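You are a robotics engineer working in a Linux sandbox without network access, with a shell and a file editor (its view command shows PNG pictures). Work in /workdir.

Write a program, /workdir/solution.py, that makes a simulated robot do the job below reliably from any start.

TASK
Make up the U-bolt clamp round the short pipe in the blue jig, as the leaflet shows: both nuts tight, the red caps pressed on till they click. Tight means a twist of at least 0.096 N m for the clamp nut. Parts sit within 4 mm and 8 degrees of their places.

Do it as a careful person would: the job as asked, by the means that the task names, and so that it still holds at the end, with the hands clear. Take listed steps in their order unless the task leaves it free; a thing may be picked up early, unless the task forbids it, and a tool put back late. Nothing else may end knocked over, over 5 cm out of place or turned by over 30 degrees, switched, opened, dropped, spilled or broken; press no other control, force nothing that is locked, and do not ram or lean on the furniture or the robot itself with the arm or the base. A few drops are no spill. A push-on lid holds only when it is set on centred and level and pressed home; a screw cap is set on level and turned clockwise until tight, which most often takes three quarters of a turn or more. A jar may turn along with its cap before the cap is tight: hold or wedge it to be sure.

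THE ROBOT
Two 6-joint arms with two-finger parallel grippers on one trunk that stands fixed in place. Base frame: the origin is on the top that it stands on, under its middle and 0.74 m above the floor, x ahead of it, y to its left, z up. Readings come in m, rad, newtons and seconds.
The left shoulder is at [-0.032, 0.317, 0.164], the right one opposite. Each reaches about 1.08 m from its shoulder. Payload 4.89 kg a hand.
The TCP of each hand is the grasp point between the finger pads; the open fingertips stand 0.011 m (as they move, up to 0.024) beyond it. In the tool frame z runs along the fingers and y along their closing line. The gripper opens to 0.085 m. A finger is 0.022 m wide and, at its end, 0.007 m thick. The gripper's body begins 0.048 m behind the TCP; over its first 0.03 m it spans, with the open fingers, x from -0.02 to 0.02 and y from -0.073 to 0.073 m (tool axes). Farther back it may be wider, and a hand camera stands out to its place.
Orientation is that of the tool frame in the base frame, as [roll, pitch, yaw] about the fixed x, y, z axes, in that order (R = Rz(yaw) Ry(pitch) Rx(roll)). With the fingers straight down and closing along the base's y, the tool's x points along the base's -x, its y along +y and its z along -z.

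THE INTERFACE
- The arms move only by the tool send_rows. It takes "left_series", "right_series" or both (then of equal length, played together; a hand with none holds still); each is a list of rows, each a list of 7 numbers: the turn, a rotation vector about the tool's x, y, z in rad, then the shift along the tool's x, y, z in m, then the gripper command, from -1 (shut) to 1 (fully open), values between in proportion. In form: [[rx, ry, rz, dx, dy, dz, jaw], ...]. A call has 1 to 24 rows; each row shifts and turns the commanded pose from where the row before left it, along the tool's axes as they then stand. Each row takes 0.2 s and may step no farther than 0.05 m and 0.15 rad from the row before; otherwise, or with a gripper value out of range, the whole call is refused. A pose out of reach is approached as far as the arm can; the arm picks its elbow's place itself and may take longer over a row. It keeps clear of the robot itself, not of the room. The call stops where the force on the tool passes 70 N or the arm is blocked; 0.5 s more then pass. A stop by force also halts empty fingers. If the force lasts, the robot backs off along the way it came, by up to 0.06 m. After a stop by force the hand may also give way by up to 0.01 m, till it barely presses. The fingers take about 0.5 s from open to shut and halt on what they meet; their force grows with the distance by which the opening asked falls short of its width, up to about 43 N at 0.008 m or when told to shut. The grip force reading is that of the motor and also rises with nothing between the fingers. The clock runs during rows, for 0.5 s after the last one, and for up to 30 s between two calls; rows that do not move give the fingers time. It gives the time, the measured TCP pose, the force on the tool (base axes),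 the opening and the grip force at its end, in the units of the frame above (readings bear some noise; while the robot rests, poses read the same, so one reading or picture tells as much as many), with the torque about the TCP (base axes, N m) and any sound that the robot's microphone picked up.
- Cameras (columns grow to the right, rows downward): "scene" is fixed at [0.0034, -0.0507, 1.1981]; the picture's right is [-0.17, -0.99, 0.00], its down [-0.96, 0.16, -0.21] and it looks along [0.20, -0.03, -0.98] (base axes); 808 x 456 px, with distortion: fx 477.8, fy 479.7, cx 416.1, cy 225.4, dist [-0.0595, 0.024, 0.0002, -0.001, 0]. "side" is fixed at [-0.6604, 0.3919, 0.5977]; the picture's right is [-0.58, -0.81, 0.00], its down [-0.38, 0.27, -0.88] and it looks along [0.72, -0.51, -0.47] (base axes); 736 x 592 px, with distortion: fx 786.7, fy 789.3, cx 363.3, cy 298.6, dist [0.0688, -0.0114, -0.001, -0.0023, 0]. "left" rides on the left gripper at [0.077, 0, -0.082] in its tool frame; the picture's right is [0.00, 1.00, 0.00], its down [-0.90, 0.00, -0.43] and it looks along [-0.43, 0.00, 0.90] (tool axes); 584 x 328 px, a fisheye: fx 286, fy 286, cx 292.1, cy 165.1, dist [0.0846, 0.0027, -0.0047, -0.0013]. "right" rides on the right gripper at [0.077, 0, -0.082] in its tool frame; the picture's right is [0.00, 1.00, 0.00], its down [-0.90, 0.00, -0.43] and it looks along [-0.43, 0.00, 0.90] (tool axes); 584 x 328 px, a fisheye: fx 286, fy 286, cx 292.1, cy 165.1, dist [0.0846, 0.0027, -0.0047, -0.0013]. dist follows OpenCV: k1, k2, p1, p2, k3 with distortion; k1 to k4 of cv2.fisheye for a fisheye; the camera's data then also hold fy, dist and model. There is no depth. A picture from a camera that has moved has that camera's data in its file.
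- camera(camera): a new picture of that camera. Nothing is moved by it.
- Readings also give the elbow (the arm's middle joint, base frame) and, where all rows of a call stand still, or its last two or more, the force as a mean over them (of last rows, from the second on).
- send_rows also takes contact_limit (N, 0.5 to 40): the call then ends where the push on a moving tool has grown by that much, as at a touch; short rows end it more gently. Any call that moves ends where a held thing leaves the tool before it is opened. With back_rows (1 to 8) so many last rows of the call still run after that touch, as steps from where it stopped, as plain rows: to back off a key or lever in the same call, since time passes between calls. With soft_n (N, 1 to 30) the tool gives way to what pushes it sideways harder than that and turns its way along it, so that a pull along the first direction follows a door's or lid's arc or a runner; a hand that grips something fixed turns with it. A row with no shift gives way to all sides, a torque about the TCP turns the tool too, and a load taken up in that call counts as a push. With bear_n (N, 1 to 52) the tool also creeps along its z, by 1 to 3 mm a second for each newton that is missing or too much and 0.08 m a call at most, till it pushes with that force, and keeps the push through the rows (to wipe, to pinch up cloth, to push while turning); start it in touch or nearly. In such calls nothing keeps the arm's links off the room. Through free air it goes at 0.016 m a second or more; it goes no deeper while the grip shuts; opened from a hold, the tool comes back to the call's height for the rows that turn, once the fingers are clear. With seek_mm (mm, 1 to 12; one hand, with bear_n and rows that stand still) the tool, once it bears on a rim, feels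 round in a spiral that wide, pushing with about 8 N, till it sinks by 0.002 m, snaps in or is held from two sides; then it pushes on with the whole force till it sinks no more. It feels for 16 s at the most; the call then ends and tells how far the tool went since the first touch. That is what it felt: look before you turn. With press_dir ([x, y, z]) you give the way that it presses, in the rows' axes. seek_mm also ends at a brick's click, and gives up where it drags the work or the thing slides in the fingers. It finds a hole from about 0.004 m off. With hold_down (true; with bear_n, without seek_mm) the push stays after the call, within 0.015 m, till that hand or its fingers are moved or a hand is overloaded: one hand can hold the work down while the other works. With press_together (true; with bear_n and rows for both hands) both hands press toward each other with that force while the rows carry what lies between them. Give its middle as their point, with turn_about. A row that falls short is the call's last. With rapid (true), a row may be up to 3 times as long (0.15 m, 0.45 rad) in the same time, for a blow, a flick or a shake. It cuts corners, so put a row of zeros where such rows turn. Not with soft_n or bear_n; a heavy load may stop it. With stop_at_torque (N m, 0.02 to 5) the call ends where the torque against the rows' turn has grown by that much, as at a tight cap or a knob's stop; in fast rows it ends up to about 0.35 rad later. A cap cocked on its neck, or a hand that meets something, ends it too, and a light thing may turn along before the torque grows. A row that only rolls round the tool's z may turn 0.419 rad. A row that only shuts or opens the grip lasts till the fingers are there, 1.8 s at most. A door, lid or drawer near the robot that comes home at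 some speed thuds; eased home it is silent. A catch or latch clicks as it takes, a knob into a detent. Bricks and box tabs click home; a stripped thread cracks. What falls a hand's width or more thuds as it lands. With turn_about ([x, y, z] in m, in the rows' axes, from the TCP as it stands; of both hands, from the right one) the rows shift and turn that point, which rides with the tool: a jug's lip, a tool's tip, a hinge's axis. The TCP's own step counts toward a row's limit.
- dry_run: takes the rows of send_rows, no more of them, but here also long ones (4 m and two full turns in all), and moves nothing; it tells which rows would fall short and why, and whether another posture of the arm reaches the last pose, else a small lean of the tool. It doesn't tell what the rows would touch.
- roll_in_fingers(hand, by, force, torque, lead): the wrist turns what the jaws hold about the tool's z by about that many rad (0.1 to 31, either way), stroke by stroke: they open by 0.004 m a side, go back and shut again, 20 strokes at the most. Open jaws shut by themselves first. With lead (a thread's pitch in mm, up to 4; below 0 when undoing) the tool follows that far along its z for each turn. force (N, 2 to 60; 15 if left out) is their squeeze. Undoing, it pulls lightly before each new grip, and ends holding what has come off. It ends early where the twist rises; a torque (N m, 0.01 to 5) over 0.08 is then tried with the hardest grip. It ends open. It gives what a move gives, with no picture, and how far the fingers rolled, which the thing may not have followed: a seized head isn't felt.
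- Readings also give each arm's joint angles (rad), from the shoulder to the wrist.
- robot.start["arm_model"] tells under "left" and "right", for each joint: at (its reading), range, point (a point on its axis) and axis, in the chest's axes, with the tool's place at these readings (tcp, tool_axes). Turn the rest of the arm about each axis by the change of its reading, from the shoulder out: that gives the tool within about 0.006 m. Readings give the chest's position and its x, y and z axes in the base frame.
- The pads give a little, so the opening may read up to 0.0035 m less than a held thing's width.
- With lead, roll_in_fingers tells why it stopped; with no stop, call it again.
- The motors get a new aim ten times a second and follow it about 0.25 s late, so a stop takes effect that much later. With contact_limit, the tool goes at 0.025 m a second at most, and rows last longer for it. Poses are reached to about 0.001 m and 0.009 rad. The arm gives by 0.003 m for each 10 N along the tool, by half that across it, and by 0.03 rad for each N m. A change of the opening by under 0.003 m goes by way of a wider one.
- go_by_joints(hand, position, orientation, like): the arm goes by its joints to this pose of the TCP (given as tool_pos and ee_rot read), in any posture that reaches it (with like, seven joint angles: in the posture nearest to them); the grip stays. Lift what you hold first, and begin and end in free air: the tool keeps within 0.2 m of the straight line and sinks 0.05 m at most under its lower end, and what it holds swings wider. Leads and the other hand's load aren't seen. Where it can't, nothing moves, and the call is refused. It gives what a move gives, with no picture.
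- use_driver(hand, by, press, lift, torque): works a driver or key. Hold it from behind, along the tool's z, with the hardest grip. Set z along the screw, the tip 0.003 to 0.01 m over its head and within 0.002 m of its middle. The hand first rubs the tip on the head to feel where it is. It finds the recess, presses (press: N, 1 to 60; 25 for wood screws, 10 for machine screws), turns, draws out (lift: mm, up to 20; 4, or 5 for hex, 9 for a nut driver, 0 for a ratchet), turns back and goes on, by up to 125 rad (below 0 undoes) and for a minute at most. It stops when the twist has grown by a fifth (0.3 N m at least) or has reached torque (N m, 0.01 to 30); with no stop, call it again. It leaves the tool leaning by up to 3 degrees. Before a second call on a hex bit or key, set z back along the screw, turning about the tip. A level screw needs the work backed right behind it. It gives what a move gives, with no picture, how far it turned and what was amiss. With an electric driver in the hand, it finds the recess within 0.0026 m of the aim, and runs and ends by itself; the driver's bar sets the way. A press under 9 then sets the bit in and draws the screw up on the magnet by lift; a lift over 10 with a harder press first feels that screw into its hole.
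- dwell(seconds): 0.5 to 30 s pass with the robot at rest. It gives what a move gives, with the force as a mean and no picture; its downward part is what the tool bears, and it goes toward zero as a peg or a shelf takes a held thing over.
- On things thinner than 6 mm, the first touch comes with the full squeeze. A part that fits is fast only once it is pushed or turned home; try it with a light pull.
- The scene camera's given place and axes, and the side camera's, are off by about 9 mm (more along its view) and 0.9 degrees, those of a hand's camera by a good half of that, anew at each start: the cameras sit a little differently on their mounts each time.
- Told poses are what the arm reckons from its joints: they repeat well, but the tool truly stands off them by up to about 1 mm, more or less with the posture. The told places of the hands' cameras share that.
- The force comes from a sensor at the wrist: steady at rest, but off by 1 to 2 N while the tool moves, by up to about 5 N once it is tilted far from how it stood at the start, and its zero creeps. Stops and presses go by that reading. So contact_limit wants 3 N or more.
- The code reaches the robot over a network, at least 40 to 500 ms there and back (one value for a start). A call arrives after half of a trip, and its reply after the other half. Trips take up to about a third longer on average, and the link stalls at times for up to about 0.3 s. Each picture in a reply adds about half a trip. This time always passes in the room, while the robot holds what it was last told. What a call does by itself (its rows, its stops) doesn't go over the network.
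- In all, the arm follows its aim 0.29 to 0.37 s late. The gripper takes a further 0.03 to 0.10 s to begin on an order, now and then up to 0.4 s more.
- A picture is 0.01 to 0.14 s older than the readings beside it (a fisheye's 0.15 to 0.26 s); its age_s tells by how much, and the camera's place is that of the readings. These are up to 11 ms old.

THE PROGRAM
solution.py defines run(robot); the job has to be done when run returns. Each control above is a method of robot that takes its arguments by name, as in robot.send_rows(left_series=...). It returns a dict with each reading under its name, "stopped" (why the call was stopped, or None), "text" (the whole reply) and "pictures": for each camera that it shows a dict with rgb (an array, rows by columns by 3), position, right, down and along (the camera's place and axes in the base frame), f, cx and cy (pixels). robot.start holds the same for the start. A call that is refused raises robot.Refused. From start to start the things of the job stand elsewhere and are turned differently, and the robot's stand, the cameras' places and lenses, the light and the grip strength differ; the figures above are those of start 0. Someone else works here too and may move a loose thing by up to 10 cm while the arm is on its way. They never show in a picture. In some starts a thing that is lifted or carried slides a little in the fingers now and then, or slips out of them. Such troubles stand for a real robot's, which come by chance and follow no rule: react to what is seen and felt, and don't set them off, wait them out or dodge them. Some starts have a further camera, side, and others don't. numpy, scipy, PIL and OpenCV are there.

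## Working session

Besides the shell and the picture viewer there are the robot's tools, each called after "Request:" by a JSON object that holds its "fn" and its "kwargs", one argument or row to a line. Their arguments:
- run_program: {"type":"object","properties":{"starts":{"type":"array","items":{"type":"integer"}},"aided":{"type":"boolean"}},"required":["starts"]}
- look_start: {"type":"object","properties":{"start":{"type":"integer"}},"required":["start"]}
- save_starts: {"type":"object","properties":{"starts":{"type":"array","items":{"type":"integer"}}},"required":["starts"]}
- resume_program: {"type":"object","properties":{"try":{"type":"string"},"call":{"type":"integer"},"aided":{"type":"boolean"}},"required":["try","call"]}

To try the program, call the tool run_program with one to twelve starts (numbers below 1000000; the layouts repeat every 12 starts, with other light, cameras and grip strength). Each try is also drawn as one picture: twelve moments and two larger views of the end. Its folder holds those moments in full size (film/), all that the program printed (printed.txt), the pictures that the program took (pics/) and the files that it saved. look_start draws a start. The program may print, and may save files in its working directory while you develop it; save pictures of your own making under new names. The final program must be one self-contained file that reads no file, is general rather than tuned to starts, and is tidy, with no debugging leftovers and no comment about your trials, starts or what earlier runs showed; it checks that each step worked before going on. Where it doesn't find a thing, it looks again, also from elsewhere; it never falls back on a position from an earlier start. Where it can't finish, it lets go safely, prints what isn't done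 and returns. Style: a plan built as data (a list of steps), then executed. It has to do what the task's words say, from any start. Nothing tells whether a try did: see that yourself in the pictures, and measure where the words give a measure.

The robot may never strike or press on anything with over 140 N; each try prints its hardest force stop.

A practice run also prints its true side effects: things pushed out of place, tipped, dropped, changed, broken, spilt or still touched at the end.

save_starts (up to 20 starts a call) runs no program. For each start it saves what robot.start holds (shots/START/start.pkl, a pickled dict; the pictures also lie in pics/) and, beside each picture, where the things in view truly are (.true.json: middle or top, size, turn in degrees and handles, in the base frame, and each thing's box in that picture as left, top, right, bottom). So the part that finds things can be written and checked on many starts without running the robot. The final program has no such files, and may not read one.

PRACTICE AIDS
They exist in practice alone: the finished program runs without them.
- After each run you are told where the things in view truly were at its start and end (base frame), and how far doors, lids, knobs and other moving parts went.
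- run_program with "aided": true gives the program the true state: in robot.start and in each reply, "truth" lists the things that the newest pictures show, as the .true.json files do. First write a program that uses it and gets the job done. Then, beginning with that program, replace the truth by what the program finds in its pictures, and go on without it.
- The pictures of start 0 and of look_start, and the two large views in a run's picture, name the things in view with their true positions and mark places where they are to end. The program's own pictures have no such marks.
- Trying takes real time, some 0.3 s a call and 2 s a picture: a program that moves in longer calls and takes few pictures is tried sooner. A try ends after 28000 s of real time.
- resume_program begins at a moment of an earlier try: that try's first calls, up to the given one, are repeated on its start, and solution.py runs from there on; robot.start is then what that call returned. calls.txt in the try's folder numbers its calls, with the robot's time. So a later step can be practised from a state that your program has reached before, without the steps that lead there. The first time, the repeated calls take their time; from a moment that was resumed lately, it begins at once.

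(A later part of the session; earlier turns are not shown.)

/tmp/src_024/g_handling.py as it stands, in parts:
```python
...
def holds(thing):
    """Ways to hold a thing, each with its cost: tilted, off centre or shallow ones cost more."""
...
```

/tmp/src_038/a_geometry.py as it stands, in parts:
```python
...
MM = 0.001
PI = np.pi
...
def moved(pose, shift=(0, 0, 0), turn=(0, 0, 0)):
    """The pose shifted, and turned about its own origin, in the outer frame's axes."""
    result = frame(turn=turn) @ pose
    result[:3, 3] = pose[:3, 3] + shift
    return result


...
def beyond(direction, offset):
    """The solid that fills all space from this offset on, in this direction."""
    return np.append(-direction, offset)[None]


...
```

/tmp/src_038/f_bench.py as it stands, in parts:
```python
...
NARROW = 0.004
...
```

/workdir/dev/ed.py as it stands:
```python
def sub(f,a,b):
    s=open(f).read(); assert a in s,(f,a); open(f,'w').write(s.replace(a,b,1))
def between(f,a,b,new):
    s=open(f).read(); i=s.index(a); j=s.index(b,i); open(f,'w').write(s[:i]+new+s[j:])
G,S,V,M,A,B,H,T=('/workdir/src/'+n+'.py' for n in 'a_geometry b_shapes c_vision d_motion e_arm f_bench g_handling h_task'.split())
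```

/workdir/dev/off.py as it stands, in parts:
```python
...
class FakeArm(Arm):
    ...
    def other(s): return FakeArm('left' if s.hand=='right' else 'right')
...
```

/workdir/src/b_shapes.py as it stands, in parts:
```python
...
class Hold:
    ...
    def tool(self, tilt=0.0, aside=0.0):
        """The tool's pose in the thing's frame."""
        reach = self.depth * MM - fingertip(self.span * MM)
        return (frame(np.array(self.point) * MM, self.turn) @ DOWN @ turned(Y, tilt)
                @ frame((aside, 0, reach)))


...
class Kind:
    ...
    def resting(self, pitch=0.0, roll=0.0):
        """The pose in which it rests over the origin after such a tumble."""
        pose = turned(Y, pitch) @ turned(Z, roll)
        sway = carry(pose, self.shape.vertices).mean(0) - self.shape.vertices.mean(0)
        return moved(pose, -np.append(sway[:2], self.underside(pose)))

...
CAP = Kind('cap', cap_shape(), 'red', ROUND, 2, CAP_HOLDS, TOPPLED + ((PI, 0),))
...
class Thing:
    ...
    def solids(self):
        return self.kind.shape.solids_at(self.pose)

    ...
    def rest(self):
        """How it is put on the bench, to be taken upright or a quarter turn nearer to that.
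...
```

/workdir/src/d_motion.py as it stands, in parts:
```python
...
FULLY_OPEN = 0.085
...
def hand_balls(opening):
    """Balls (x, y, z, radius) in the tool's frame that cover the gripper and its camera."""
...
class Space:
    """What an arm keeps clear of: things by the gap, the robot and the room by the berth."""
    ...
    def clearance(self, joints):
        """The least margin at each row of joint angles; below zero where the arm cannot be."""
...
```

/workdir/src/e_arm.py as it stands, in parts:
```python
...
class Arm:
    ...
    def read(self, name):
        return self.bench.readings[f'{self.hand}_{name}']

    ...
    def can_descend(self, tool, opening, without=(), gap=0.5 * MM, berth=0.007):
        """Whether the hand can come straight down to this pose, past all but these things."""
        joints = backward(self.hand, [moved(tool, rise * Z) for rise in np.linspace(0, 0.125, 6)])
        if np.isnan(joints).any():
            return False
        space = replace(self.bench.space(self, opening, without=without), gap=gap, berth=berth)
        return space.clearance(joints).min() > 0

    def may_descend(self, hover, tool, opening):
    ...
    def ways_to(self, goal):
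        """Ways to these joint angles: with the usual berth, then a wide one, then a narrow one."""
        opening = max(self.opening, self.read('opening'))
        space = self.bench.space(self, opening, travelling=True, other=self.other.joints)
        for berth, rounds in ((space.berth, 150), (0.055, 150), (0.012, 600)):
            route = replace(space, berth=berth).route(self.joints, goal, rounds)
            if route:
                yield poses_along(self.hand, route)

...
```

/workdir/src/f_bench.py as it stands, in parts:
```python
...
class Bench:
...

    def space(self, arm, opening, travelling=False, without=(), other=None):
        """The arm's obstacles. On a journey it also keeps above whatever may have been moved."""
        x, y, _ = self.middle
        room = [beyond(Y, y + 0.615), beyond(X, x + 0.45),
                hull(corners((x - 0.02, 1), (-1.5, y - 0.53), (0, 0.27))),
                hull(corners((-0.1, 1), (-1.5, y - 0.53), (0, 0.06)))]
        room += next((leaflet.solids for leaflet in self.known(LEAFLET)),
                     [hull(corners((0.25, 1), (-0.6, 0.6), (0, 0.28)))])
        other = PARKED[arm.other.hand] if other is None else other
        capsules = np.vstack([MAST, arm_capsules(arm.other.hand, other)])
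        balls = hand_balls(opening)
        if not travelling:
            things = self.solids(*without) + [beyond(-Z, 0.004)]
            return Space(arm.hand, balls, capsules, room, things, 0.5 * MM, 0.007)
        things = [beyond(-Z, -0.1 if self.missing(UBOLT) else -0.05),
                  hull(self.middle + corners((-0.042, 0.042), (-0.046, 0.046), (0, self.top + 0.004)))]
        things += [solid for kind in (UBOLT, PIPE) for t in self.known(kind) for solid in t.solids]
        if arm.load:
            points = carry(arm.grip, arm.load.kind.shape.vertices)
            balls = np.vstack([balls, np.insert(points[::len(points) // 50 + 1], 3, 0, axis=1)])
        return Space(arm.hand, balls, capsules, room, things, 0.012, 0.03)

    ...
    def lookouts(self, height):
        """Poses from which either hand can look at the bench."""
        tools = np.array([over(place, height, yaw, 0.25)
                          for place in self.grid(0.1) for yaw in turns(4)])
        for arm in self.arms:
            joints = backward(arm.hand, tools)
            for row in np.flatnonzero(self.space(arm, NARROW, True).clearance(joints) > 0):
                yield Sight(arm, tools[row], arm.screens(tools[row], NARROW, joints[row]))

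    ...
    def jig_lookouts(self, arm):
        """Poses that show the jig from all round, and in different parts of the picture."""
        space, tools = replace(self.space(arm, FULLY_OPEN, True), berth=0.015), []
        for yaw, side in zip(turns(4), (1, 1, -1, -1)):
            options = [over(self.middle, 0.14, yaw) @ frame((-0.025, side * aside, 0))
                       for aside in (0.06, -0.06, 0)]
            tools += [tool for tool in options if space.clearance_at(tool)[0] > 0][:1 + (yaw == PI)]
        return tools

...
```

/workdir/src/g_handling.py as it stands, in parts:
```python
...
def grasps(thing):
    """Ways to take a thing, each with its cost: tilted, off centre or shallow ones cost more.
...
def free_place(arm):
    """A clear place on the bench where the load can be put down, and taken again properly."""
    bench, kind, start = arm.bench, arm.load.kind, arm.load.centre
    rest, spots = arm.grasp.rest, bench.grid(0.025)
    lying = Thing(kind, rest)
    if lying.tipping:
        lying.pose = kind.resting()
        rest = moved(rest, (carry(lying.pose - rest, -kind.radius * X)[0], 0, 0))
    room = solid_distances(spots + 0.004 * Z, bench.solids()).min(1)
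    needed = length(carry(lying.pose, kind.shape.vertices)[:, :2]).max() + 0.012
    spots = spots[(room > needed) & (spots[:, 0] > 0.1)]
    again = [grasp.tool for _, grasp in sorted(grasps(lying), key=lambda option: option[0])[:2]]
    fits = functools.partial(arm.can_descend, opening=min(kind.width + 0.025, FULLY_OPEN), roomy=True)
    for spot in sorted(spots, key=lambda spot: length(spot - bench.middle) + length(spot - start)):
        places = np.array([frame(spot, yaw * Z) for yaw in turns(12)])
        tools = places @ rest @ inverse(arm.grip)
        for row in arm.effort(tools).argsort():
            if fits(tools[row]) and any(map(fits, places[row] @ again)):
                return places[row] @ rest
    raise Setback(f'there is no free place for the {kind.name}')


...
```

```bash
cd /workdir && cat src/b_shapes.py
```

```text
# ---------------------------------------------------------------- the things

class Shape:
    """What a thing looks like: its edges, its round bars and the solids that it fills.

    Of a dull thing, only the edges that lie on its silhouette can be seen.
    """

    def __init__(self, dull=False):
        self.dull = dull
        self.edges = np.zeros((0, 6))
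        self.bars = np.zeros((0, 7))
        self.vertices = self.cores = np.zeros((0, 3))
        self.solids = []

    def line(self, start, end, spacing=4):
        self.edges = np.vstack([self.edges, self.spaced(start, end, spacing)])
        return self

    @staticmethod
    def spaced(start, end, spacing):
        run = np.subtract(end, start, dtype=float)
        count = max(2, round(length(run) / spacing))
        points = start + run * np.linspace(0, 1, count + 2)[1:-1, None]
        return np.hstack([points * MM, np.tile(unit(run), (count, 1))])

    def loop(self, points, spacing=4):
        for start, end in zip(points, np.roll(points, 1, axis=0)):
            self.line(start, end, spacing)
        return self

    def rectangle(self, xs, ys, z, spacing=4):
        return self.loop(corners(xs, ys, [z])[[0, 1, 3, 2]], spacing)

    def ring(self, centre, radius, axis=Z, count=20):
        points = circle(centre, radius, axis, count)
        tangents = unit(np.cross(axis, points - centre))
        self.edges = np.vstack([self.edges, np.hstack([points * MM, tangents])])
        return self

    def solid(self, points):
        self.vertices = np.vstack([self.vertices, points * MM])
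        inner = [share * points + (1 - share) * points.mean(0) for share in (0.4, 0.8)]
        self.cores = np.vstack([self.cores, np.vstack(inner) * MM])
        self.solids.append(hull(points * MM))
        return self

    def box(self, xs, ys, zs):
        return self.solid(corners(xs, ys, zs))

    def rod(self, start, end, radius, sides=12):
        axis = unit(np.subtract(end, start, dtype=float))
        return self.solid(np.vstack([circle(at, radius, axis, sides) for at in (start, end)]))

    def bar(self, start, end, radius, spacing=4):
        spine = self.spaced(start, end, spacing)
        for side in (-1, 1):
            self.bars = np.vstack([self.bars, np.insert(spine, 6, side * radius * MM, axis=1)])
        return self.rod(start, end, radius)

    def solids_at(self, pose):
        return [faces @ inverse(pose) for faces in self.solids]

    def outline(self, eye):
        """Points and directions of the edges that show from the eye (in the shape's frame)."""
        spine, axis, radius = self.bars[:, :3], self.bars[:, 3:6], self.bars[:, 6:]
        across = np.cross(axis, eye - spine)
        lean = (radius / length(across)[:, None]).clip(-1, 1)
        rim = np.sqrt(1 - lean ** 2) * unit(across) + lean * np.cross(unit(across), axis)
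        edges = np.vstack([self.edges, np.hstack([spine + radius * rim, axis])])
        edges = edges[~screened(edges[:, :3], eye, self.solids)]
        if self.dull:
            edges = edges[~screened(edges[:, :3], 2 * edges[:, :3] - eye, self.solids, 0.1 * MM)]
        return edges[:, :3], edges[:, 3:]


def circle(centre, radius, axis=Z, count=12):
    first = Y if abs(axis[0]) > 0.9 else unit(X - axis[0] * axis)
    angles = np.arange(count)[:, None] * 2 * PI / count
    return centre + radius * (np.cos(angles) * first + np.sin(angles) * np.cross(axis, first))


def jig_shape():
    shape = Shape().box((-42, 42), (-56, 56), (0, 8)).box((-12, 12), (-78, 78), (0, 4))
    for s in (-1, 1):
        shape.line((42 * s, -56, 8), (42 * s, 56, 8)).line((-12, 78 * s, 4), (12, 78 * s, 4))
        shape.line((-14, 46 * s, 58), (14, 46 * s, 58), 3).ring((0, 68 * s, 8), 5, count=12)
        shape.line((36 * s, -12, 20.5), (36 * s, 12, 20.5))
        shape.box((-14, 14), (23.3 * s, 46 * s), (8, 58)).box((8 * s, 36 * s), (-12, 12), (8, 20.5))
        for r in (-1, 1):
            shape.line((12 * r, 56 * s, 8), (42 * r, 56 * s, 8))
            shape.line((12 * r, 56 * s, 4), (12 * r, 78 * s, 4))
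            shape.line((14 * r, 23.3 * s, 58), (14 * r, 46 * s, 58), 3)
            shape.line((8 * s, 12 * r, 20.5), (36 * s, 12 * r, 20.5))
    return shape


def leaflet_shape():
    shape = Shape().line((0, -210, 2), (0, 210, 2), 10)
    for y in (-210, 210):
        shape.line((0, y, 2), (46, y, 68), 4)
    return shape.solid(np.vstack([corners((0, 193), (-210, 210), [0]),
                                  corners((183, 193), (-210, 210), [265])]))


def holder_shape():
    shape = Shape(dull=True).box((-35, 35), (-60, 60), (0, 6))
    shape.rectangle((-35, 35), (-60, 60), 0).rectangle((-35, 35), (-60, 60), 6)
    return shape.box((-14, 14), (22, 46), (6, 51)).box((-14, 14), (-46, -22), (6, 51))


def board_shape():
    shape = Shape().rectangle((-30, 30), (-58, 58), 15).box((-30, 30), (-58, 58), (0, 15))
    shape.rectangle((-30, 30), (-58, 58), 0)
    return shape.rod((0, -28, 15), (0, -28, 26), 9).rod((0, 28, 15), (0, 28, 26), 9)


def rest_shape():
    shape = Shape(dull=True).box((-22, 22), (-30, 30), (0, 10)).rectangle((-22, 22), (-30, 30), 0)
    for ys in ((-30, -18), (18, 30)):
        shape.box((-22, 22), ys, (10, 20)).rectangle((-22, 22), ys, 20)
    return shape.rectangle((-22, 22), (-18, 18), 10)


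def ubolt_shape():
    shape = Shape()
    bend = [(0, 28 * np.cos(a), 34 - 28 * np.sin(a)) for a in np.linspace(0, PI, 9)]
    for start, end in zip(bend, bend[1:]):
        shape.bar(start, end, 6, 5)
    for y in (-28, 28):
        shape.bar((0, y, 34), (0, y, 88), 6).ring((0, y, 89), 5.3)
    return shape


def stud_tips_shape():
    """The ends of the U-bolt, drawn from the middle of its bend."""
    shape = Shape()
    for y in (-28, 28):
        shape.bar((0, y, 44), (0, y, 54), 6, 1.5).ring((0, y, 55), 5.3)
    return shape


def pipe_shape():
    shape = Shape().bar((-42, 0, 21), (42, 0, 21), 21, 3)
    for x, radius in itertools.product((-42, 42), (18, 21)):
        shape.ring((x, 0, 21), radius, X, 20)
    return shape


def saddle_shape():
    shape = Shape().rectangle((-42, 42), (-13, 13), 17).box((-42, 42), (-13, 13), (8.5, 16.5))
    for s in (-1, 1):
        profile = np.array([(8.5 * s, 0, 8.5), (18.5 * s, 0, 0), (20 * s, 0, 8.5), (42 * s, 0, 8.5)])
        shape.solid(np.vstack([profile[:3] - 13 * Y, profile[:3] + 13 * Y]))
        shape.ring((28 * s, 0, 17), 6.7).ring((28 * s, 0, 8.4), 6.7)
        for point in profile[[0, 1, 3]]:
            shape.line(point - 13 * Y, point + 13 * Y)
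        for side in (-13 * Y, 13 * Y):
            shape.line(*profile[:2] + side).line(*profile[2:] + side)
    return shape


def washer_shape():
    shape = Shape().ring((0, 0, 3.1), 12.1, count=28).ring((0, 0, 3.1), 6.5)
    return shape.rod((0, 0, 0), (0, 0, 2.5), 12)


def nut_shape():
    shape = Shape().ring((0, 0, 11.8), 6.1).rod((0, 0, 0), (0, 0, 10.2), 10.75, 6)
    for z in (1.3, 10.6):
        shape.loop(circle((0, 0, z), 10.75, count=6), 2.7)
    return shape


def cap_shape():
    shape = Shape().bar((0, 0, 0), (0, 0, 14.4), 7.8, 3)
    return shape.ring((0, 0, 14.4), 7.5).ring((0, 0, 0.5), 7.8).ring((0, 0, -0.1), 6.1)


def tinted(colour, red, green, blue):
    """Whether a patch has this colour, given its channels as multiples of the bench top's."""
    return {'red': red > 1.5 * green,
            'yellow': green > 1.1 * blue and red < 1.25 * green,
            'wood': green > 1.2 * blue and red > 1.17 * green,
            'blue': blue > 1.3 * red,
            'black': green < 0.56,
            'grey': 0.33 < green < 1,
            'white': min(red, green, blue) > 1.05,
            'steel': green > 0.5 and max(red, green, blue) < 1.25 * min(red, green, blue)}[colour]


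@dataclass
class Hold:
    """Where a thing is gripped, in mm: the point between the pads, the thing's span there, and
    how far past the point the fingertips go. Unless turned, they come down z and close along y.
    """
    point: tuple
    span: float
    depth: float
    turn: tuple = (0, 0, 0)

    def tool(self, tilt=0.0, aside=0.0):
        """The tool's pose in the thing's frame."""
        reach = self.depth * MM - fingertip(self.span * MM)
        return (frame(np.array(self.point) * MM, self.turn) @ DOWN @ turned(Y, tilt)
                @ frame((aside, 0, reach)))


@dataclass(eq=False)
class Kind:
    """A kind of thing, which looks the same after a turn of 1/folds about z.

    It is mounted by the first of its holds; the others only serve to move it to a better place.
    tumbles are the turns (about y, after one about z) with which it may lie after a fall.
    support is the share of its edges that a picture must show for it to count as found.
    """
    name: str
    shape: Shape
    colour: str
    folds: int
    count: int = 1
    holds: tuple = ()
    tumbles: tuple = ()
    carries: tuple = ()
    support: float = 0.6

    @property
    def width(self):
        return self.holds[0].span * MM

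    @property
    def radius(self):
        return length(self.shape.vertices[:, :2]).max()

    @property
    def large(self):
        return self.radius > 0.03

    def underside(self, pose):
        return carry(pose, self.shape.vertices)[:, 2].min()

    def resting(self, pitch=0.0, roll=0.0):
        """The pose in which it rests over the origin after such a tumble."""
        pose = turned(Y, pitch) @ turned(Z, roll)
        sway = carry(pose, self.shape.vertices).mean(0) - self.shape.vertices.mean(0)
        return moved(pose, -np.append(sway[:2], self.underside(pose)))

    def lies(self, pitch=0.0, roll=0.0):
        """That pose, turned to all sides."""
        span, pose = 2 * PI / (1 if pitch % PI else self.folds), self.resting(pitch, roll)
        yaws = turns(int(span * self.radius / 0.004) or 1, span) - span / 2
        return [turned(Z, yaw) @ pose for yaw in yaws if self is not LEAFLET or abs(yaw) < 0.6]


ROUND, TOPPLED = 12, ((PI / 2, 0),)
OVERTURNED = (PI, 0), (PI / 2, PI / 2)
PROPPED = TOPPLED + ((1.15, 0), (2, 0), (0.7, 0), (PI / 2, 0.55), (PI / 2, -0.55))
UBOLT_HOLDS = (Hold((0, 0, 76), 68, 12), Hold((0, 0, 42), 68, 5, PI / 2 * Y),
               Hold((0, 0, 6), 12, 5, unit(X + Y + Z) * 2 * PI / 3),
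               *(Hold((0, y, z), 12, 5, PI / 2 * Y) for y in (-28, 28) for z in (44, 70)))
PIPE_HOLDS = (Hold((-29, 0, 21), 42, 9),
              *(Hold((x, 0, 21), 42, 5, lean * X) for x in (-29, 0) for lean in (-0.35, 0, 0.35)))
SADDLE_HOLDS = (*(Hold((x, 0, 12.5), 26, 3.5) for x in (0, -28, 28)),
                Hold((20, 0, 10), 26, 3, PI * Y),
                *(Hold((33, 3 * s, 12.5), 8, 6, PI * unit(Z + s * Y)) for s in (-1, 1)))
CAP_HOLDS = (Hold((0, 0, 8), 16, 4.5), Hold((0, 0, 6.4), 16, 4.5, PI * Y),
             Hold((0, 0, 7), 16, 4.5, PI / 2 * Y), Hold((0, 0, 7), 15, 4.5, PI / 2 * X))
UBOLT = Kind('U-bolt', ubolt_shape(), 'steel', 2, 1, UBOLT_HOLDS, PROPPED, support=0.53)
PIPE = Kind('pipe', pipe_shape(), 'steel', 2, 1, PIPE_HOLDS, support=0.54)
SADDLE = Kind('saddle', saddle_shape(), 'yellow', 2, 1, SADDLE_HOLDS, OVERTURNED, support=0.66)
WASHER = Kind('washer', washer_shape(), 'steel', ROUND, 2, (Hold((0, 0, 1.25), 24, 3.75),))
NUT = Kind('nut', nut_shape(), 'steel', 6, 2, (Hold((0, 0, 7.5), 19, 5.5),), support=0.53)
CAP = Kind('cap', cap_shape(), 'red', ROUND, 2, CAP_HOLDS, TOPPLED + ((PI, 0),))
JIG = Kind('jig', jig_shape(), 'blue', 2, carries=((UBOLT, (0, 0, 0.007)),))
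LEAFLET = Kind('leaflet', leaflet_shape(), 'white', 1, support=0.66)
PIPE_REST = Kind('pipe rest', rest_shape(), 'wood', 2)
HOLDER = Kind('holder', holder_shape(), 'black', 2, carries=((UBOLT, (0, 0, 0.007)),))
BOARD = Kind('washer board', board_shape(), 'grey', 2,
             carries=((WASHER, (0, -0.028, 0.026)), (WASHER, (0, 0.028, 0.026))))
LOOSE = (BOARD, WASHER, HOLDER, UBOLT, PIPE_REST, SADDLE, CAP, NUT, PIPE)
STUD_TIPS = stud_tips_shape()


@dataclass(eq=False)
class Thing:
    kind: Kind
    pose: np.ndarray
    support: float = 1.0

    @property
    def solids(self):
        return self.kind.shape.solids_at(self.pose)

    @property
    def centre(self):
        return carry(self.pose, self.kind.shape.vertices.mean(0))

    @property
    def upright(self):
        return self.pose[2, 2] > 0.9

    @property
    def fallen(self):
        return self.kind is UBOLT and not self.upright

    @property
    def tipping(self):
        return self.kind is SADDLE and abs(self.pose[2, 0]) > 0.9

    @property
    def rest(self):
        """How it is put on the bench, to be taken upright or a quarter turn nearer to that.

        An overturned saddle is stood on end, so that it tips the right way up.
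        """
        if self.kind is SADDLE and not self.upright:
            return SADDLE.resting(-1.35)
        return self.kind.resting(-PI / 2 * (self.kind is UBOLT or self.pose[2, 2] < -0.9))

    @property
    def loads(self):
        """The parts that this stand is made for, each in its place."""
        return [Thing(kind, self.pose @ frame(place)) for kind, place in self.kind.carries]

    def bears(self, thing):
        return any(load.kind is thing.kind and length(load.centre - thing.centre) < 0.015
                   for load in self.loads)


def clash(one, other):
    """Whether two things would stand in each other."""
    def enters(a, b):
        return solid_distances(carry(a.pose, a.kind.shape.cores), b.solids).min() < -leeway

    leeway = max({UBOLT: 0.004, LEAFLET: 0.025}.get(thing.kind, 0) for thing in (one, other))
    related = one.bears(other) or other.bears(one)
    return not related and (enters(one, other) or enters(other, one))
```

```bash
cd /workdir && cat src/d_motion.py && cat dev/off.py dev/feas.py
```

```text
# ---------------------------------------------------------------- the arms

HANDS = {'right': -1, 'left': 1}
DOWN = turned(X, PI)
JOINT_LOW = np.array([-1.5, -1.6, 0.2, -1.1, 0.5, -2.98])
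JOINT_HIGH = np.array([2.45, 1.9, 2.8, 4.7, 2.64, 2.98])
JOINT_COST = np.array([1, 1, 0.8, 0.5, 0.5, 0.25])
PARKED = {'left': np.array([1.75, 0.03, 0.45, 0.48, PI / 2, 0.5]),
          'right': np.array([2.3, 0.0, 0.45, 0.45, PI / 2, 0.5])}
UPPER_ARM, FOREARM, WRIST_SIDE, WRIST_LINK, HAND_LENGTH = 0.425, 0.392, 0.134, 0.1, 0.242
FULLY_OPEN = 0.085
RANDOM = np.random.default_rng(0)

# Capsules of an arm: foot, shoulder, upper arm, elbow, forearm and three wrist links.
LINK_RADII = np.array([0.082, 0.066, 0.058, 0.06, 0.042, 0.042, 0.042, 0.042])
LINK_BALLS = [0, 4, 9, 4, 12, 6, 5, 5]
# Capsules of the camera mast between the arms: start, end, radius.
MAST = np.array([[0, 0, 0, 0, 0, 0.035, 0.052],
                 [0, 0, 0.1, -0.1, 0, 0.5, 0.02],
                 [-0.07, 0.012, 0.1, 0.064, 0.012, 0.1, 0.018],
                 [-0.07, -0.012, 0.1, 0.064, -0.012, 0.1, 0.018],
                 [-0.1, 0, 0.5, -0.2, 0, 0.9, 0.035],
                 [-0.24, 0, 0.9, -0.1, 0, 0.9, 0.08]])
FEET = np.array([[0, 0, 0], [0.06, -0.42, 0], [0.06, 0.42, 0]])


def arm_root(hand):
    return np.array([0.06, 0.42 * HANDS[hand], 0.164])


def arm_axes(hand, swing):
    """The level directions along the arm's plane and across it."""
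    cos, sin, side = np.cos(swing), np.sin(swing), HANDS[hand]
    return cos * X - side * sin * Y, -sin * X - side * cos * Y


def forward(hand, joints):
    """Tool poses, and the starts and ends of the links' capsules, for rows of joint angles."""
    swing, lift, bend, nod, lean, roll = np.atleast_2d(joints).T[..., None]
    out, across = arm_axes(hand, swing)
    root = arm_root(hand) + 0 * out
    upper = UPPER_ARM * (np.sin(lift) * out + np.cos(lift) * Z)
    elbow = root + 0.007 * across + upper
    wrist = elbow + FOREARM * (np.sin(lift + bend) * out + np.cos(lift + bend) * Z)
    knuckle = wrist + (WRIST_SIDE - 0.007) * across
    pitch = lift + bend - nod
    link = np.cos(pitch) * out - np.sin(pitch) * Z
    head = knuckle + WRIST_LINK * link
    z = np.cos(lean) * across - np.sin(lean) * (np.sin(pitch) * out + np.cos(pitch) * Z)
    x = HANDS[hand] * np.sin(roll) * np.cross(z, link) - np.cos(roll) * link
    tools = np.tile(np.eye(4), (len(out), 1, 1))
    tools[:, :3] = np.stack([x, np.cross(z, x), z, head + HAND_LENGTH * z], -1)
    starts = [root - 0.16 * Z, root, root + 0.138 * across, elbow, elbow,
              wrist - 0.02 * across, knuckle - 0.015 * link, head - 0.02 * z]
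    ends = [root - 0.07 * Z, root + 0.158 * across, root + 0.138 * across + upper,
            elbow + 0.145 * across, wrist, knuckle, head + 0.01 * link, head + 0.1 * z]
    return tools, np.stack(starts, 1), np.stack(ends, 1)


def backward(hand, tools):
    """Joint angles for tool poses, with the elbow up; rows of NaN where there are none."""
    tools = np.reshape(tools, (-1, 4, 4))
    x, z = tools[:, :3, 0], tools[:, :3, 2]
    head = tools[:, :3, 3] - HAND_LENGTH * z - arm_root(hand)
    with np.errstate(invalid='ignore'):
        swing = (np.arctan2(-HANDS[hand] * head[:, 1], head[:, 0])
                 - np.arcsin(WRIST_SIDE / length(head[:, :2])))
        out, across = arm_axes(hand, swing[:, None])
        lean = np.arccos((z * across).sum(1))
        pitch = np.arctan2(-(z * out).sum(1), -z[:, 2])
        link = np.cos(pitch)[:, None] * out - np.sin(pitch)[:, None] * Z
        knuckle = head - WRIST_LINK * link
        far, high = (knuckle * out).sum(1), knuckle[:, 2]
        bend = np.arccos((far ** 2 + high ** 2 - UPPER_ARM ** 2 - FOREARM ** 2)
                         / (2 * UPPER_ARM * FOREARM))
    lift = np.arctan2(far, high) - np.arctan2(FOREARM * np.sin(bend),
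                                              UPPER_ARM + FOREARM * np.cos(bend))
    roll = np.arctan2(HANDS[hand] * (x * np.cross(z, link)).sum(1), -(x * link).sum(1))
    joints = np.stack([swing, lift, bend, lift + bend - pitch, lean, roll], 1)
    joints[~((joints > JOINT_LOW) & (joints < JOINT_HIGH)).all(1)] = np.nan
    return joints


def fingertip(opening):
    """How far the fingertips stand beyond the TCP; they swing on parallel links."""
    return np.sqrt(0.057 ** 2 - (opening / 2 - 0.0063) ** 2) - 0.033


def hand_balls(opening):
    """Balls (x, y, z, radius) in the tool's frame that cover the gripper and its camera."""
    half, tip = opening / 2, fingertip(opening)
    balls = [(0, 0, -0.11, 0.04), (0.05, 0, -0.11, 0.016), (0.083, 0, -0.094, 0.024)]
    for side in (-1, 1):
        balls += [(x, side * (half + 0.0035), tip - back, 0.0045)
                  for x in (-0.0075, 0, 0.0075) for back in (0.0045, 0.012)]
        for x in (-0.005, 0.005):
            balls += [(x, side * (half + 0.007), tip - 0.024, 0.008),
                      (x, side * (half + 0.012), tip - 0.04, 0.013),
                      (2.4 * x, side * (half + 0.017), tip - 0.046, 0.009),
                      (x, side * (0.5 * half + 0.033), tip - 0.06, 0.016),
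                      (x, side * (0.25 * half + 0.047), -0.07, 0.017)]
        balls.append((0, side * 0.02, -0.076, 0.028))
    return np.array(balls)


def fingers_shape(opening):
    """The fingers as they stand in the hand camera's way."""
    half, tip = opening / 2 / MM, fingertip(opening) / MM
    shape = Shape()
    for s in (-1, 1):
        shape.solid(np.vstack([corners((-12, 12), (s * half, s * (half + 9)), [tip + 1]),
                               corners((-12, 12), (s * half, s * (half + 20)), [tip - 38])]))
        shape.solid(np.vstack([corners((-20, 20), (s * half, s * (half + 32)), [tip - 37]),
                               corners((-20, 20), (s * 8, s * 75), [-70])]))
    return shape


def arm_capsules(hand, joints):
    _, starts, ends = forward(hand, joints)
    return np.column_stack([starts[0], ends[0], LINK_RADII])


def capsule_solids(capsules):
    shape = Shape()
    for capsule in capsules / MM:
        shape.rod(capsule[:3], capsule[3:6], 0.92 * capsule[6], 8)
    return shape.solids


@dataclass
class Space:
    """What an arm keeps clear of: things by the gap, the robot and the room by the berth."""
    hand: str
    balls: np.ndarray
    capsules: np.ndarray
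    room: list
    things: list
    gap: float
    berth: float

    def margins(self, joints):
        """The room to spare at each row of joint angles, from each obstacle."""
        tools, starts, ends = forward(self.hand, joints)
        link = np.repeat(np.arange(8), LINK_BALLS)
        share = np.concatenate([np.linspace(0, 1, count) for count in LINK_BALLS])[:, None]
        in_hand = carry(tools, self.balls[:, :3])
        points = np.hstack([starts[:, link] * (1 - share) + ends[:, link] * share, in_hand])
        radii = np.concatenate([LINK_RADII[link], self.balls[:, 3]])[:, None]
        wrist = sum(LINK_BALLS[:5])
        others = segment_distance(points, self.capsules[:, :3], self.capsules[:, 3:6])
        own = segment_distance(points[:, wrist:], starts[:, :3], ends[:, :3])
        spare = [others - self.capsules[:, 6] - radii - self.berth,
                 own - LINK_RADII[:3] - radii[wrist:] - 0.008,
                 solid_distances(points, self.room) - radii - self.berth,
                 solid_distances(points[:, wrist:], self.things) - radii[wrist:] - self.gap]
        return np.hstack([part.min(1) for part in spare])

    def clearance(self, joints):
        """The least margin at each row of joint angles; below zero where the arm cannot be."""
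        joints = np.atleast_2d(joints)
        result = np.full(len(joints), -1.0)
        rows = np.flatnonzero(~np.isnan(joints).any(1))
        for first in range(0, len(rows), 200):
            result[rows[first:first + 200]] = self.margins(joints[rows[first:first + 200]]).min(1)
        return result

    def clearance_at(self, tools):
        return self.clearance(backward(self.hand, tools))

    def passable(self, start, end, least):
        count = int(np.abs((end - start) * JOINT_COST).sum() / 0.025) + 2
        way = np.linspace(start, end, count)
        return all((self.margins(part) >= least).all() for part in (way[::8], way))

    def route(self, start, goal, rounds):
        """Joint angles to pass through, from two random trees grown till they meet."""
        least = np.minimum(0, self.margins([start, goal]).min(0) - MM)
        if self.passable(start, goal, least):
            return [start, goal]
        low, high = np.minimum(start, goal), np.maximum(start, goal)
        trees = [[start]], [[goal]]
        vias = [backward(self.hand, moved(tool, rise * Z))[0]
                for rise in (0.03, 0.06, 0.15) for tool in forward(self.hand, [start, goal])[0]]
        for spread in np.linspace(0.3, 1.2, rounds):
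            via = RANDOM.uniform(low - spread, high + spread)
            via[3:5] = np.array([via[1] + via[2], PI / 2]) + RANDOM.normal(0, 0.1 * spread, 2)
            vias.append(np.clip(via, JOINT_LOW, JOINT_HIGH))
        vias = np.array(vias)[self.clearance(vias) > 0]
        detours = length((vias - start) * JOINT_COST) + length((vias - goal) * JOINT_COST)
        for via in vias[detours.argsort()]:
            joined = []
            for tree in trees:
                nearest = sorted(tree, key=lambda way: length((way[-1] - via) * JOINT_COST))
                way = next((w for w in nearest[:3] if self.passable(w[-1], via, least)), None)
                if way:
                    tree.append(way + [via])
                    joined.append(way)
            if len(joined) == 2:
                return self.shortened(joined[0] + [via] + joined[1][::-1], least)
        return None

    def shortened(self, way, least):
        for skip in range(len(way) - 1, 1, -1):
            if self.passable(way[0], way[skip], least):
                return way[:1] + self.shortened(way[skip:], least)
        return way[:1] + self.shortened(way[1:], least) if len(way) > 1 else way


def poses_along(hand, way):
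    """Tool poses, one for each row, that take the arm through these joint angles."""
    poses = []
    for start, end in zip(way, way[1:]):
        fine = forward(hand, np.linspace(start, end, 21))[0]
        steps = np.array([difference(a, b) for a, b in zip(fine, fine[1:])])
        count = int((20 * length(steps) / [0.04, 0.135]).max()) + 1
        poses += list(forward(hand, np.linspace(start, end, count + 1)[1:])[0])
        poses.append(poses[-1])
    return poses


def rows_between(start, poses, opening):
    jaw = float(np.clip(2 * opening / FULLY_OPEN - 1, -1, 1))
    rows = []
    for before, after in zip([start] + poses, poses):
        shift, turn = difference(np.eye(4), inverse(before) @ after)
        rows.append([*turn.tolist(), *shift.tolist(), jaw])
    return rows


# offline helpers on saved views
import glob,pickle,sys,time,os
sys.path.insert(0,'/workdir/dev'); import lay
for f in sorted(glob.glob('/workdir/src/*.py')): exec(compile(open(f).read(),f,'exec'))
np.set_printoptions(precision=3,suppress=True,linewidth=220)
NAMES={'U-bolt':'u-bolt','pipe':'short pipe','washer':'clamp washer','nut':'clamp nut','cap':'red thread cap','holder':'black holder'}
KINDS={k.name:k for k in LOOSE+(JIG,LEAFLET)}
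class FakeArm(Arm):
    def __init__(s,hand): s.hand=hand; s.load=None
    @property
    def other(s): return FakeArm('left' if s.hand=='right' else 'right')
def load(f,arms=None):
    p=pickle.load(open(f,'rb')); arms={} if arms is None else arms
    if p['hand'] not in arms:
        a=arms[p['hand']]=FakeArm(p['hand']); a.lens=p; a.mount=p['mount']; a.told_mount=inverse(p['tool'])@Arm.camera_pose(p)
    a=arms[p['hand']]; v=View(a,p['tool'],a.screens(p['tool'],p['opening'],p['joints']),p['rgb']); v.p=p; v.f=f; v.name=f.split('/')[-2].replace('start','')+'/'+f.split('/')[-1][1:4]; return v
def startno(d): return int(d.split('start')[1].split('/')[0].split('_')[0])
def truejig(d):
    l=startno(d)%12; return frame((.14,-.03,0) if l==0 else (.19,-.03,0) if l in(3,5,10) else (.19,-.08,0))
def truepose(t):
    return frame([*t['centre'][:2],max(0,t['foot_top_z'][0]) if t['name']!='short pipe' else t['centre'][2]-.021],Z*(np.radians(t['yaw'])+(0 if t['name']=='saddle' else PI/2)))
def truths(v): return [Thing(k,truepose(t)) for k in LOOSE for t in v.p['truth'] or [] if t['name']==NAMES.get(k.name,k.name)]
def zoom(view,centre,items=(),half=32,k=6,screens=(),text=''):
    c=np.round(view.project(np.array(centre))).astype(int); o=c-half
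    im=cv2.warpAffine(view.p['rgb'][...,::-1],np.array([[k,0,-k*o[0]+(k-1)/2],[0,k,-k*o[1]+(k-1)/2]]),(2*half*k,)*2,flags=cv2.INTER_CUBIC)
    for shape,pose in items:
        pts,_=view.outline(shape,pose,screens)
        for u in view.project(carry(pose,pts)): cv2.circle(im,tuple(np.round((u-o+.5)*k-.5).astype(int).tolist()),1,(0,255,0),-1)
    cv2.putText(im,view.name+' '+text,(3,12),0,0.42,(0,255,255),1)
    return im
def sheet(ims,cols,name='/tmp/m.png'):
    ims=list(ims)
    while len(ims)%cols: ims.append(ims[0]*0)
    cv2.imwrite(name,np.vstack([np.hstack(ims[i:i+cols]) for i in range(0,len(ims),cols)]))
def survey_views(pattern='01[34]_*'):
    M=pickle.load(open('/workdir/dev/mounts.pkl','rb'))
    for d in sorted(glob.glob('/workdir/runs/'+pattern)):
        arms={}
        for f in sorted(glob.glob(d+'/v*.pkl')):
            v=load(f,arms)
            if (d,v.arm.hand) in M and v.tool[2,3]<.3:
                v.arm.mount=M[d,v.arm.hand]; v.T=truths(v); v.fixed=[Thing(JIG,truejig(d))]+[Thing(LEAFLET,p) for n,p in v.p['things'] if n=='leaflet']; yield v
def others(v,t): return [s for o in v.T+v.fixed if o is not t for s in o.solids]
exec(open('/workdir/dev/off.py').read())
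class R:
    class Refused(Exception): pass
    def __init__(s,i): s.start=pickle.load(open(f'/workdir/shots/{i}/start.pkl','rb'))
    def camera(s,camera): return s.start
Arm.may_descend=lambda *a:True
def layout(i):
    seen={(t['name'],tuple(np.round(t['centre'],2))):t for t in lay.things(i)}
    for d in glob.glob('/workdir/runs/01[34]_*')+glob.glob('/workdir/runs/00[345]_*'):
        if startno(d)%12==i:
            for f in glob.glob(d+'/v*.pkl'):
                for t in pickle.load(open(f,'rb')).get('truth') or []:
                    if 'centre' in t: seen[t['name'],tuple(np.round(t['centre'],2))]=t
    b=Bench(R(i)); J=truejig(f'start{i}'); b.things=[Thing(JIG,J)]
    for t in seen.values():
        for k in LOOSE:
            if t['name']==NAMES.get(k.name,k.name) and not any(length(o.pose[:2,3]-t['centre'][:2])<.01 for o in b.known(k)): b.things.append(Thing(k,truepose(t)))
        if t['name']=='leaflet' and b.missing(LEAFLET): b.things.append(Thing(LEAFLET,truepose(t)@frame(-.0965*X)))
    for a in b.arms: a.jig=J; b.readings[a.hand+'_joint angles']=np.insert(PARKED[a.hand],2,0)
    return b
if __name__=='__main__':
  for i in map(int,sys.argv[1:]):
    b=layout(i); out=[]; t0=time.time()
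    for st in PLAN:
        if st.action is mount and b.known(st.kind):
            try: g=choose_grasp(b,st)
            except Setback as e: out.append('!!'+str(e)); continue
            b.things.remove(g.thing); a=g.arm; s=f'{st.kind.name}:{a.hand[0]}{len(seats(a,st,st.kind.holds[0].tool()))}'+('' if g.roomy else ' tight')
            if not g.final or g.tool[2,2]>-.99:
                a.load=g.thing; a.grip=inverse(g.local); s+=f' tilt{np.arccos(-g.tool[2,2]):.1f} {(a.grip[:3,3]*1000).round(0)} {g.thing.pose[:2,3]}->{"" if g.final else free_place(a)[:2,3]}'; a.load=None
            b.mounted[st]=Thing(st.kind,a.jig@st.seat); out.append(s)
    print(i,f'{time.time()-t0:.0f}s',[len(b.jig_lookouts(a)) for a in b.arms],[k.name for k in LOOSE if b.missing(k)],' | '.join(out),flush=True)
```

```bash
cd /workdir && cat > /tmp/e1.py <<'EOF'
exec(open('/workdir/dev/ed.py').read())
sub(A,'''        space = replace(self.bench.space(self, opening, without=without), gap=gap, berth=berth)
        return space.clearance(joints).min() > 0
''','''        things = self.bench.solids(*without) + [beyond(-Z, 0.0035 + gap)]
        space = replace(self.bench.space(self, opening), balls=hand_balls(opening),
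                        things=things, gap=gap, berth=berth)
        return space.clearance(joints).min() > 0
''')
sub(A,"self.bench.space(self, opening, travelling=True, other=self.other.joints)","self.bench.space(self, opening, self.other.joints)")
sub(B,'''    def space(self, arm, opening, travelling=False, without=(), other=None):
        """The arm's obstacles. On a journey it also keeps above whatever may have been moved."""
''','''    def space(self, arm, opening, other=None):
        """The arm's obstacles on a journey; it also keeps above whatever may have been moved."""
''')
sub(B,'''        if not travelling:
            things = self.solids(*without) + [beyond(-Z, 0.004)]
            return Space(arm.hand, balls, capsules, room, things, 0.5 * MM, 0.007)
''','')
sub(B,"self.space(arm, NARROW, True)","self.space(arm, NARROW)")
sub(B,"self.space(arm, FULLY_OPEN, True)","self.space(arm, FULLY_OPEN)")
sub(H,'''    fits = functools.partial(arm.can_descend, opening=min(kind.width + 0.025, FULLY_OPEN), roomy=True)
''','''    opening = min(kind.width + 0.025, FULLY_OPEN)
    fits = functools.partial(arm.can_descend, opening=opening, gap=0.01, berth=0.018)
''')
EOF
python /tmp/e1.py; grep -n "space(" src/*.py dev/*.py | grep -v linspace
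cat > /tmp/t1.py <<'EOF'
exec(open('/workdir/dev/off.py').read())
for nm,pose in (('up',CAP.resting()),('side',CAP.resting(PI/2)),('side-',CAP.resting(-PI/2)),('mouth',CAP.resting(PI))):
    t=Thing(CAP,pose); print(nm)
    for c,g in sorted(grasps(t),key=lambda o:o[0])[:8]:
        print('  ',round(c),CAP.holds.index(g.hold) if False else [h is g.hold for h in CAP.holds].index(True),'spin',round(g.spin,2),'toolz',g.tool[:3,2].round(2),'rest z',g.rest[:3,2].round(2),g.final, (g.rest@g.local)[:3,2].round(2))
EOF
OMP_NUM_THREADS=1 python /tmp/t1.py
```

```text
src/e_arm.py:49:        space = replace(self.bench.space(self, opening), balls=hand_balls(opening),
src/e_arm.py:145:        space = self.bench.space(self, opening, self.other.joints)
src/f_bench.py:55:    def space(self, arm, opening, other=None):
src/f_bench.py:148:            for row in np.flatnonzero(self.space(arm, NARROW).clearance(joints) > 0):
src/f_bench.py:176:        space, tools = replace(self.space(arm, FULLY_OPEN), berth=0.015), []
dev/mech.py:33:    def space(s,slab=.1):
dev/mech.py:38:        sp=s.space(); c=sp.clearance(goal)[0]
dev/mech.py:72:    J=backward(arm.hand,poses); sp=arm.space(-1); sp.gap=.002; c=np.minimum(sp.clearance(J),sp.clearance(backward(arm.hand,[moved(p,up*Z) for p in poses])))
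up
   -40 0 spin 0.0 toolz [ 0. -0. -1.] rest z [0. 0. 1.] True [ 0. -0. -1.]
   -40 0 spin 0.52 toolz [ 0. -0. -1.] rest z [0. 0. 1.] True [ 0. -0. -1.]
   -40 0 spin 1.05 toolz [ 0. -0. -1.] rest z [0. 0. 1.] True [ 0. -0. -1.]
   -40 0 spin 1.57 toolz [ 0. -0. -1.] rest z [0. 0. 1.] True [ 0. -0. -1.]
   -40 0 spin 2.09 toolz [ 0.  0. -1.] rest z [0. 0. 1.] True [ 0. -0. -1.]
   -40 0 spin 2.62 toolz [ 0.  0. -1.] rest z [0. 0. 1.] True [ 0. -0. -1.]
   -40 0 spin 3.14 toolz [ 0.  0. -1.] rest z [0. 0. 1.] True [ 0. -0. -1.]
   -40 0 spin 3.67 toolz [-0.  0. -1.] rest z [0. 0. 1.] True [ 0. -0. -1.]
side
   139 0 spin 0.0 toolz [-0.71 -0.   -0.71] rest z [1. 0. 0.] False [-0.71 -0.   -0.71]
   139 0 spin 3.14 toolz [-0.71  0.   -0.71] rest z [1. 0. 0.] False [-0.71  0.   -0.71]
   140 0 spin 0.0 toolz [-0.71 -0.   -0.71] rest z [1. 0. 0.] False [-0.71 -0.   -0.71]
   140 0 spin 3.14 toolz [-0.71  0.   -0.71] rest z [1. 0. 0.] False [-0.71  0.   -0.71]
   142 0 spin 0.0 toolz [-0.71 -0.   -0.71] rest z [1. 0. 0.] False [-0.71 -0.   -0.71]
   142 0 spin 3.14 toolz [-0.71  0.   -0.71] rest z [1. 0. 0.] False [-0.71  0.   -0.71]
   150 2 spin 3.14 toolz [ 0.  0. -1.] rest z [1. 0. 0.] False [ 0.  0. -1.]
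   150 3 spin 4.71 toolz [-0. -0. -1.] rest z [1. 0. 0.] False [-0. -0. -1.]
side-
   139 0 spin 0.0 toolz [ 0.71 -0.   -0.71] rest z [-1.  0.  0.] False [ 0.71 -0.   -0.71]
   139 0 spin 3.14 toolz [ 0.71  0.   -0.71] rest z [-1.  0.  0.] False [ 0.71  0.   -0.71]
   140 0 spin 0.0 toolz [ 0.71 -0.   -0.71] rest z [-1.  0.  0.] False [ 0.71 -0.   -0.71]
   140 0 spin 3.14 toolz [ 0.71  0.   -0.71] rest z [-1.  0.  0.] False [ 0.71  0.   -0.71]
   142 0 spin 0.0 toolz [ 0.71 -0.   -0.71] rest z [-1.  0.  0.] False [ 0.71 -0.   -0.71]
   142 0 spin 3.14 toolz [ 0.71  0.   -0.71] rest z [-1.  0.  0.] False [ 0.71  0.   -0.71]
   150 2 spin 0.0 toolz [ 0. -0. -1.] rest z [-1.  0.  0.] False [ 0. -0. -1.]
   150 3 spin 1.57 toolz [ 0.  0. -1.] rest z [-1.  0.  0.] False [ 0.  0. -1.]
mouth
   150 1 spin 0.0 toolz [ 0. -0. -1.] rest z [ 0.  0. -1.] False [ 0. -0. -1.]
   150 1 spin 0.52 toolz [ 0. -0. -1.] rest z [ 0.  0. -1.] False [ 0. -0. -1.]
   150 1 spin 1.05 toolz [ 0. -0. -1.] rest z [ 0.  0. -1.] False [ 0. -0. -1.]
   150 1 spin 1.57 toolz [ 0. -0. -1.] rest z [ 0.  0. -1.] False [ 0. -0. -1.]
   150 1 spin 2.09 toolz [-0. -0. -1.] rest z [ 0.  0. -1.] False [-0. -0. -1.]
   150 1 spin 2.62 toolz [-0.  0. -1.] rest z [ 0.  0. -1.] False [-0.  0. -1.]
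   150 1 spin 3.14 toolz [-0.  0. -1.] rest z [ 0.  0. -1.] False [-0.  0. -1.]
   150 1 spin 3.67 toolz [ 0.  0. -1.] rest z [ 0.  0. -1.] False [ 0.  0. -1.]
```

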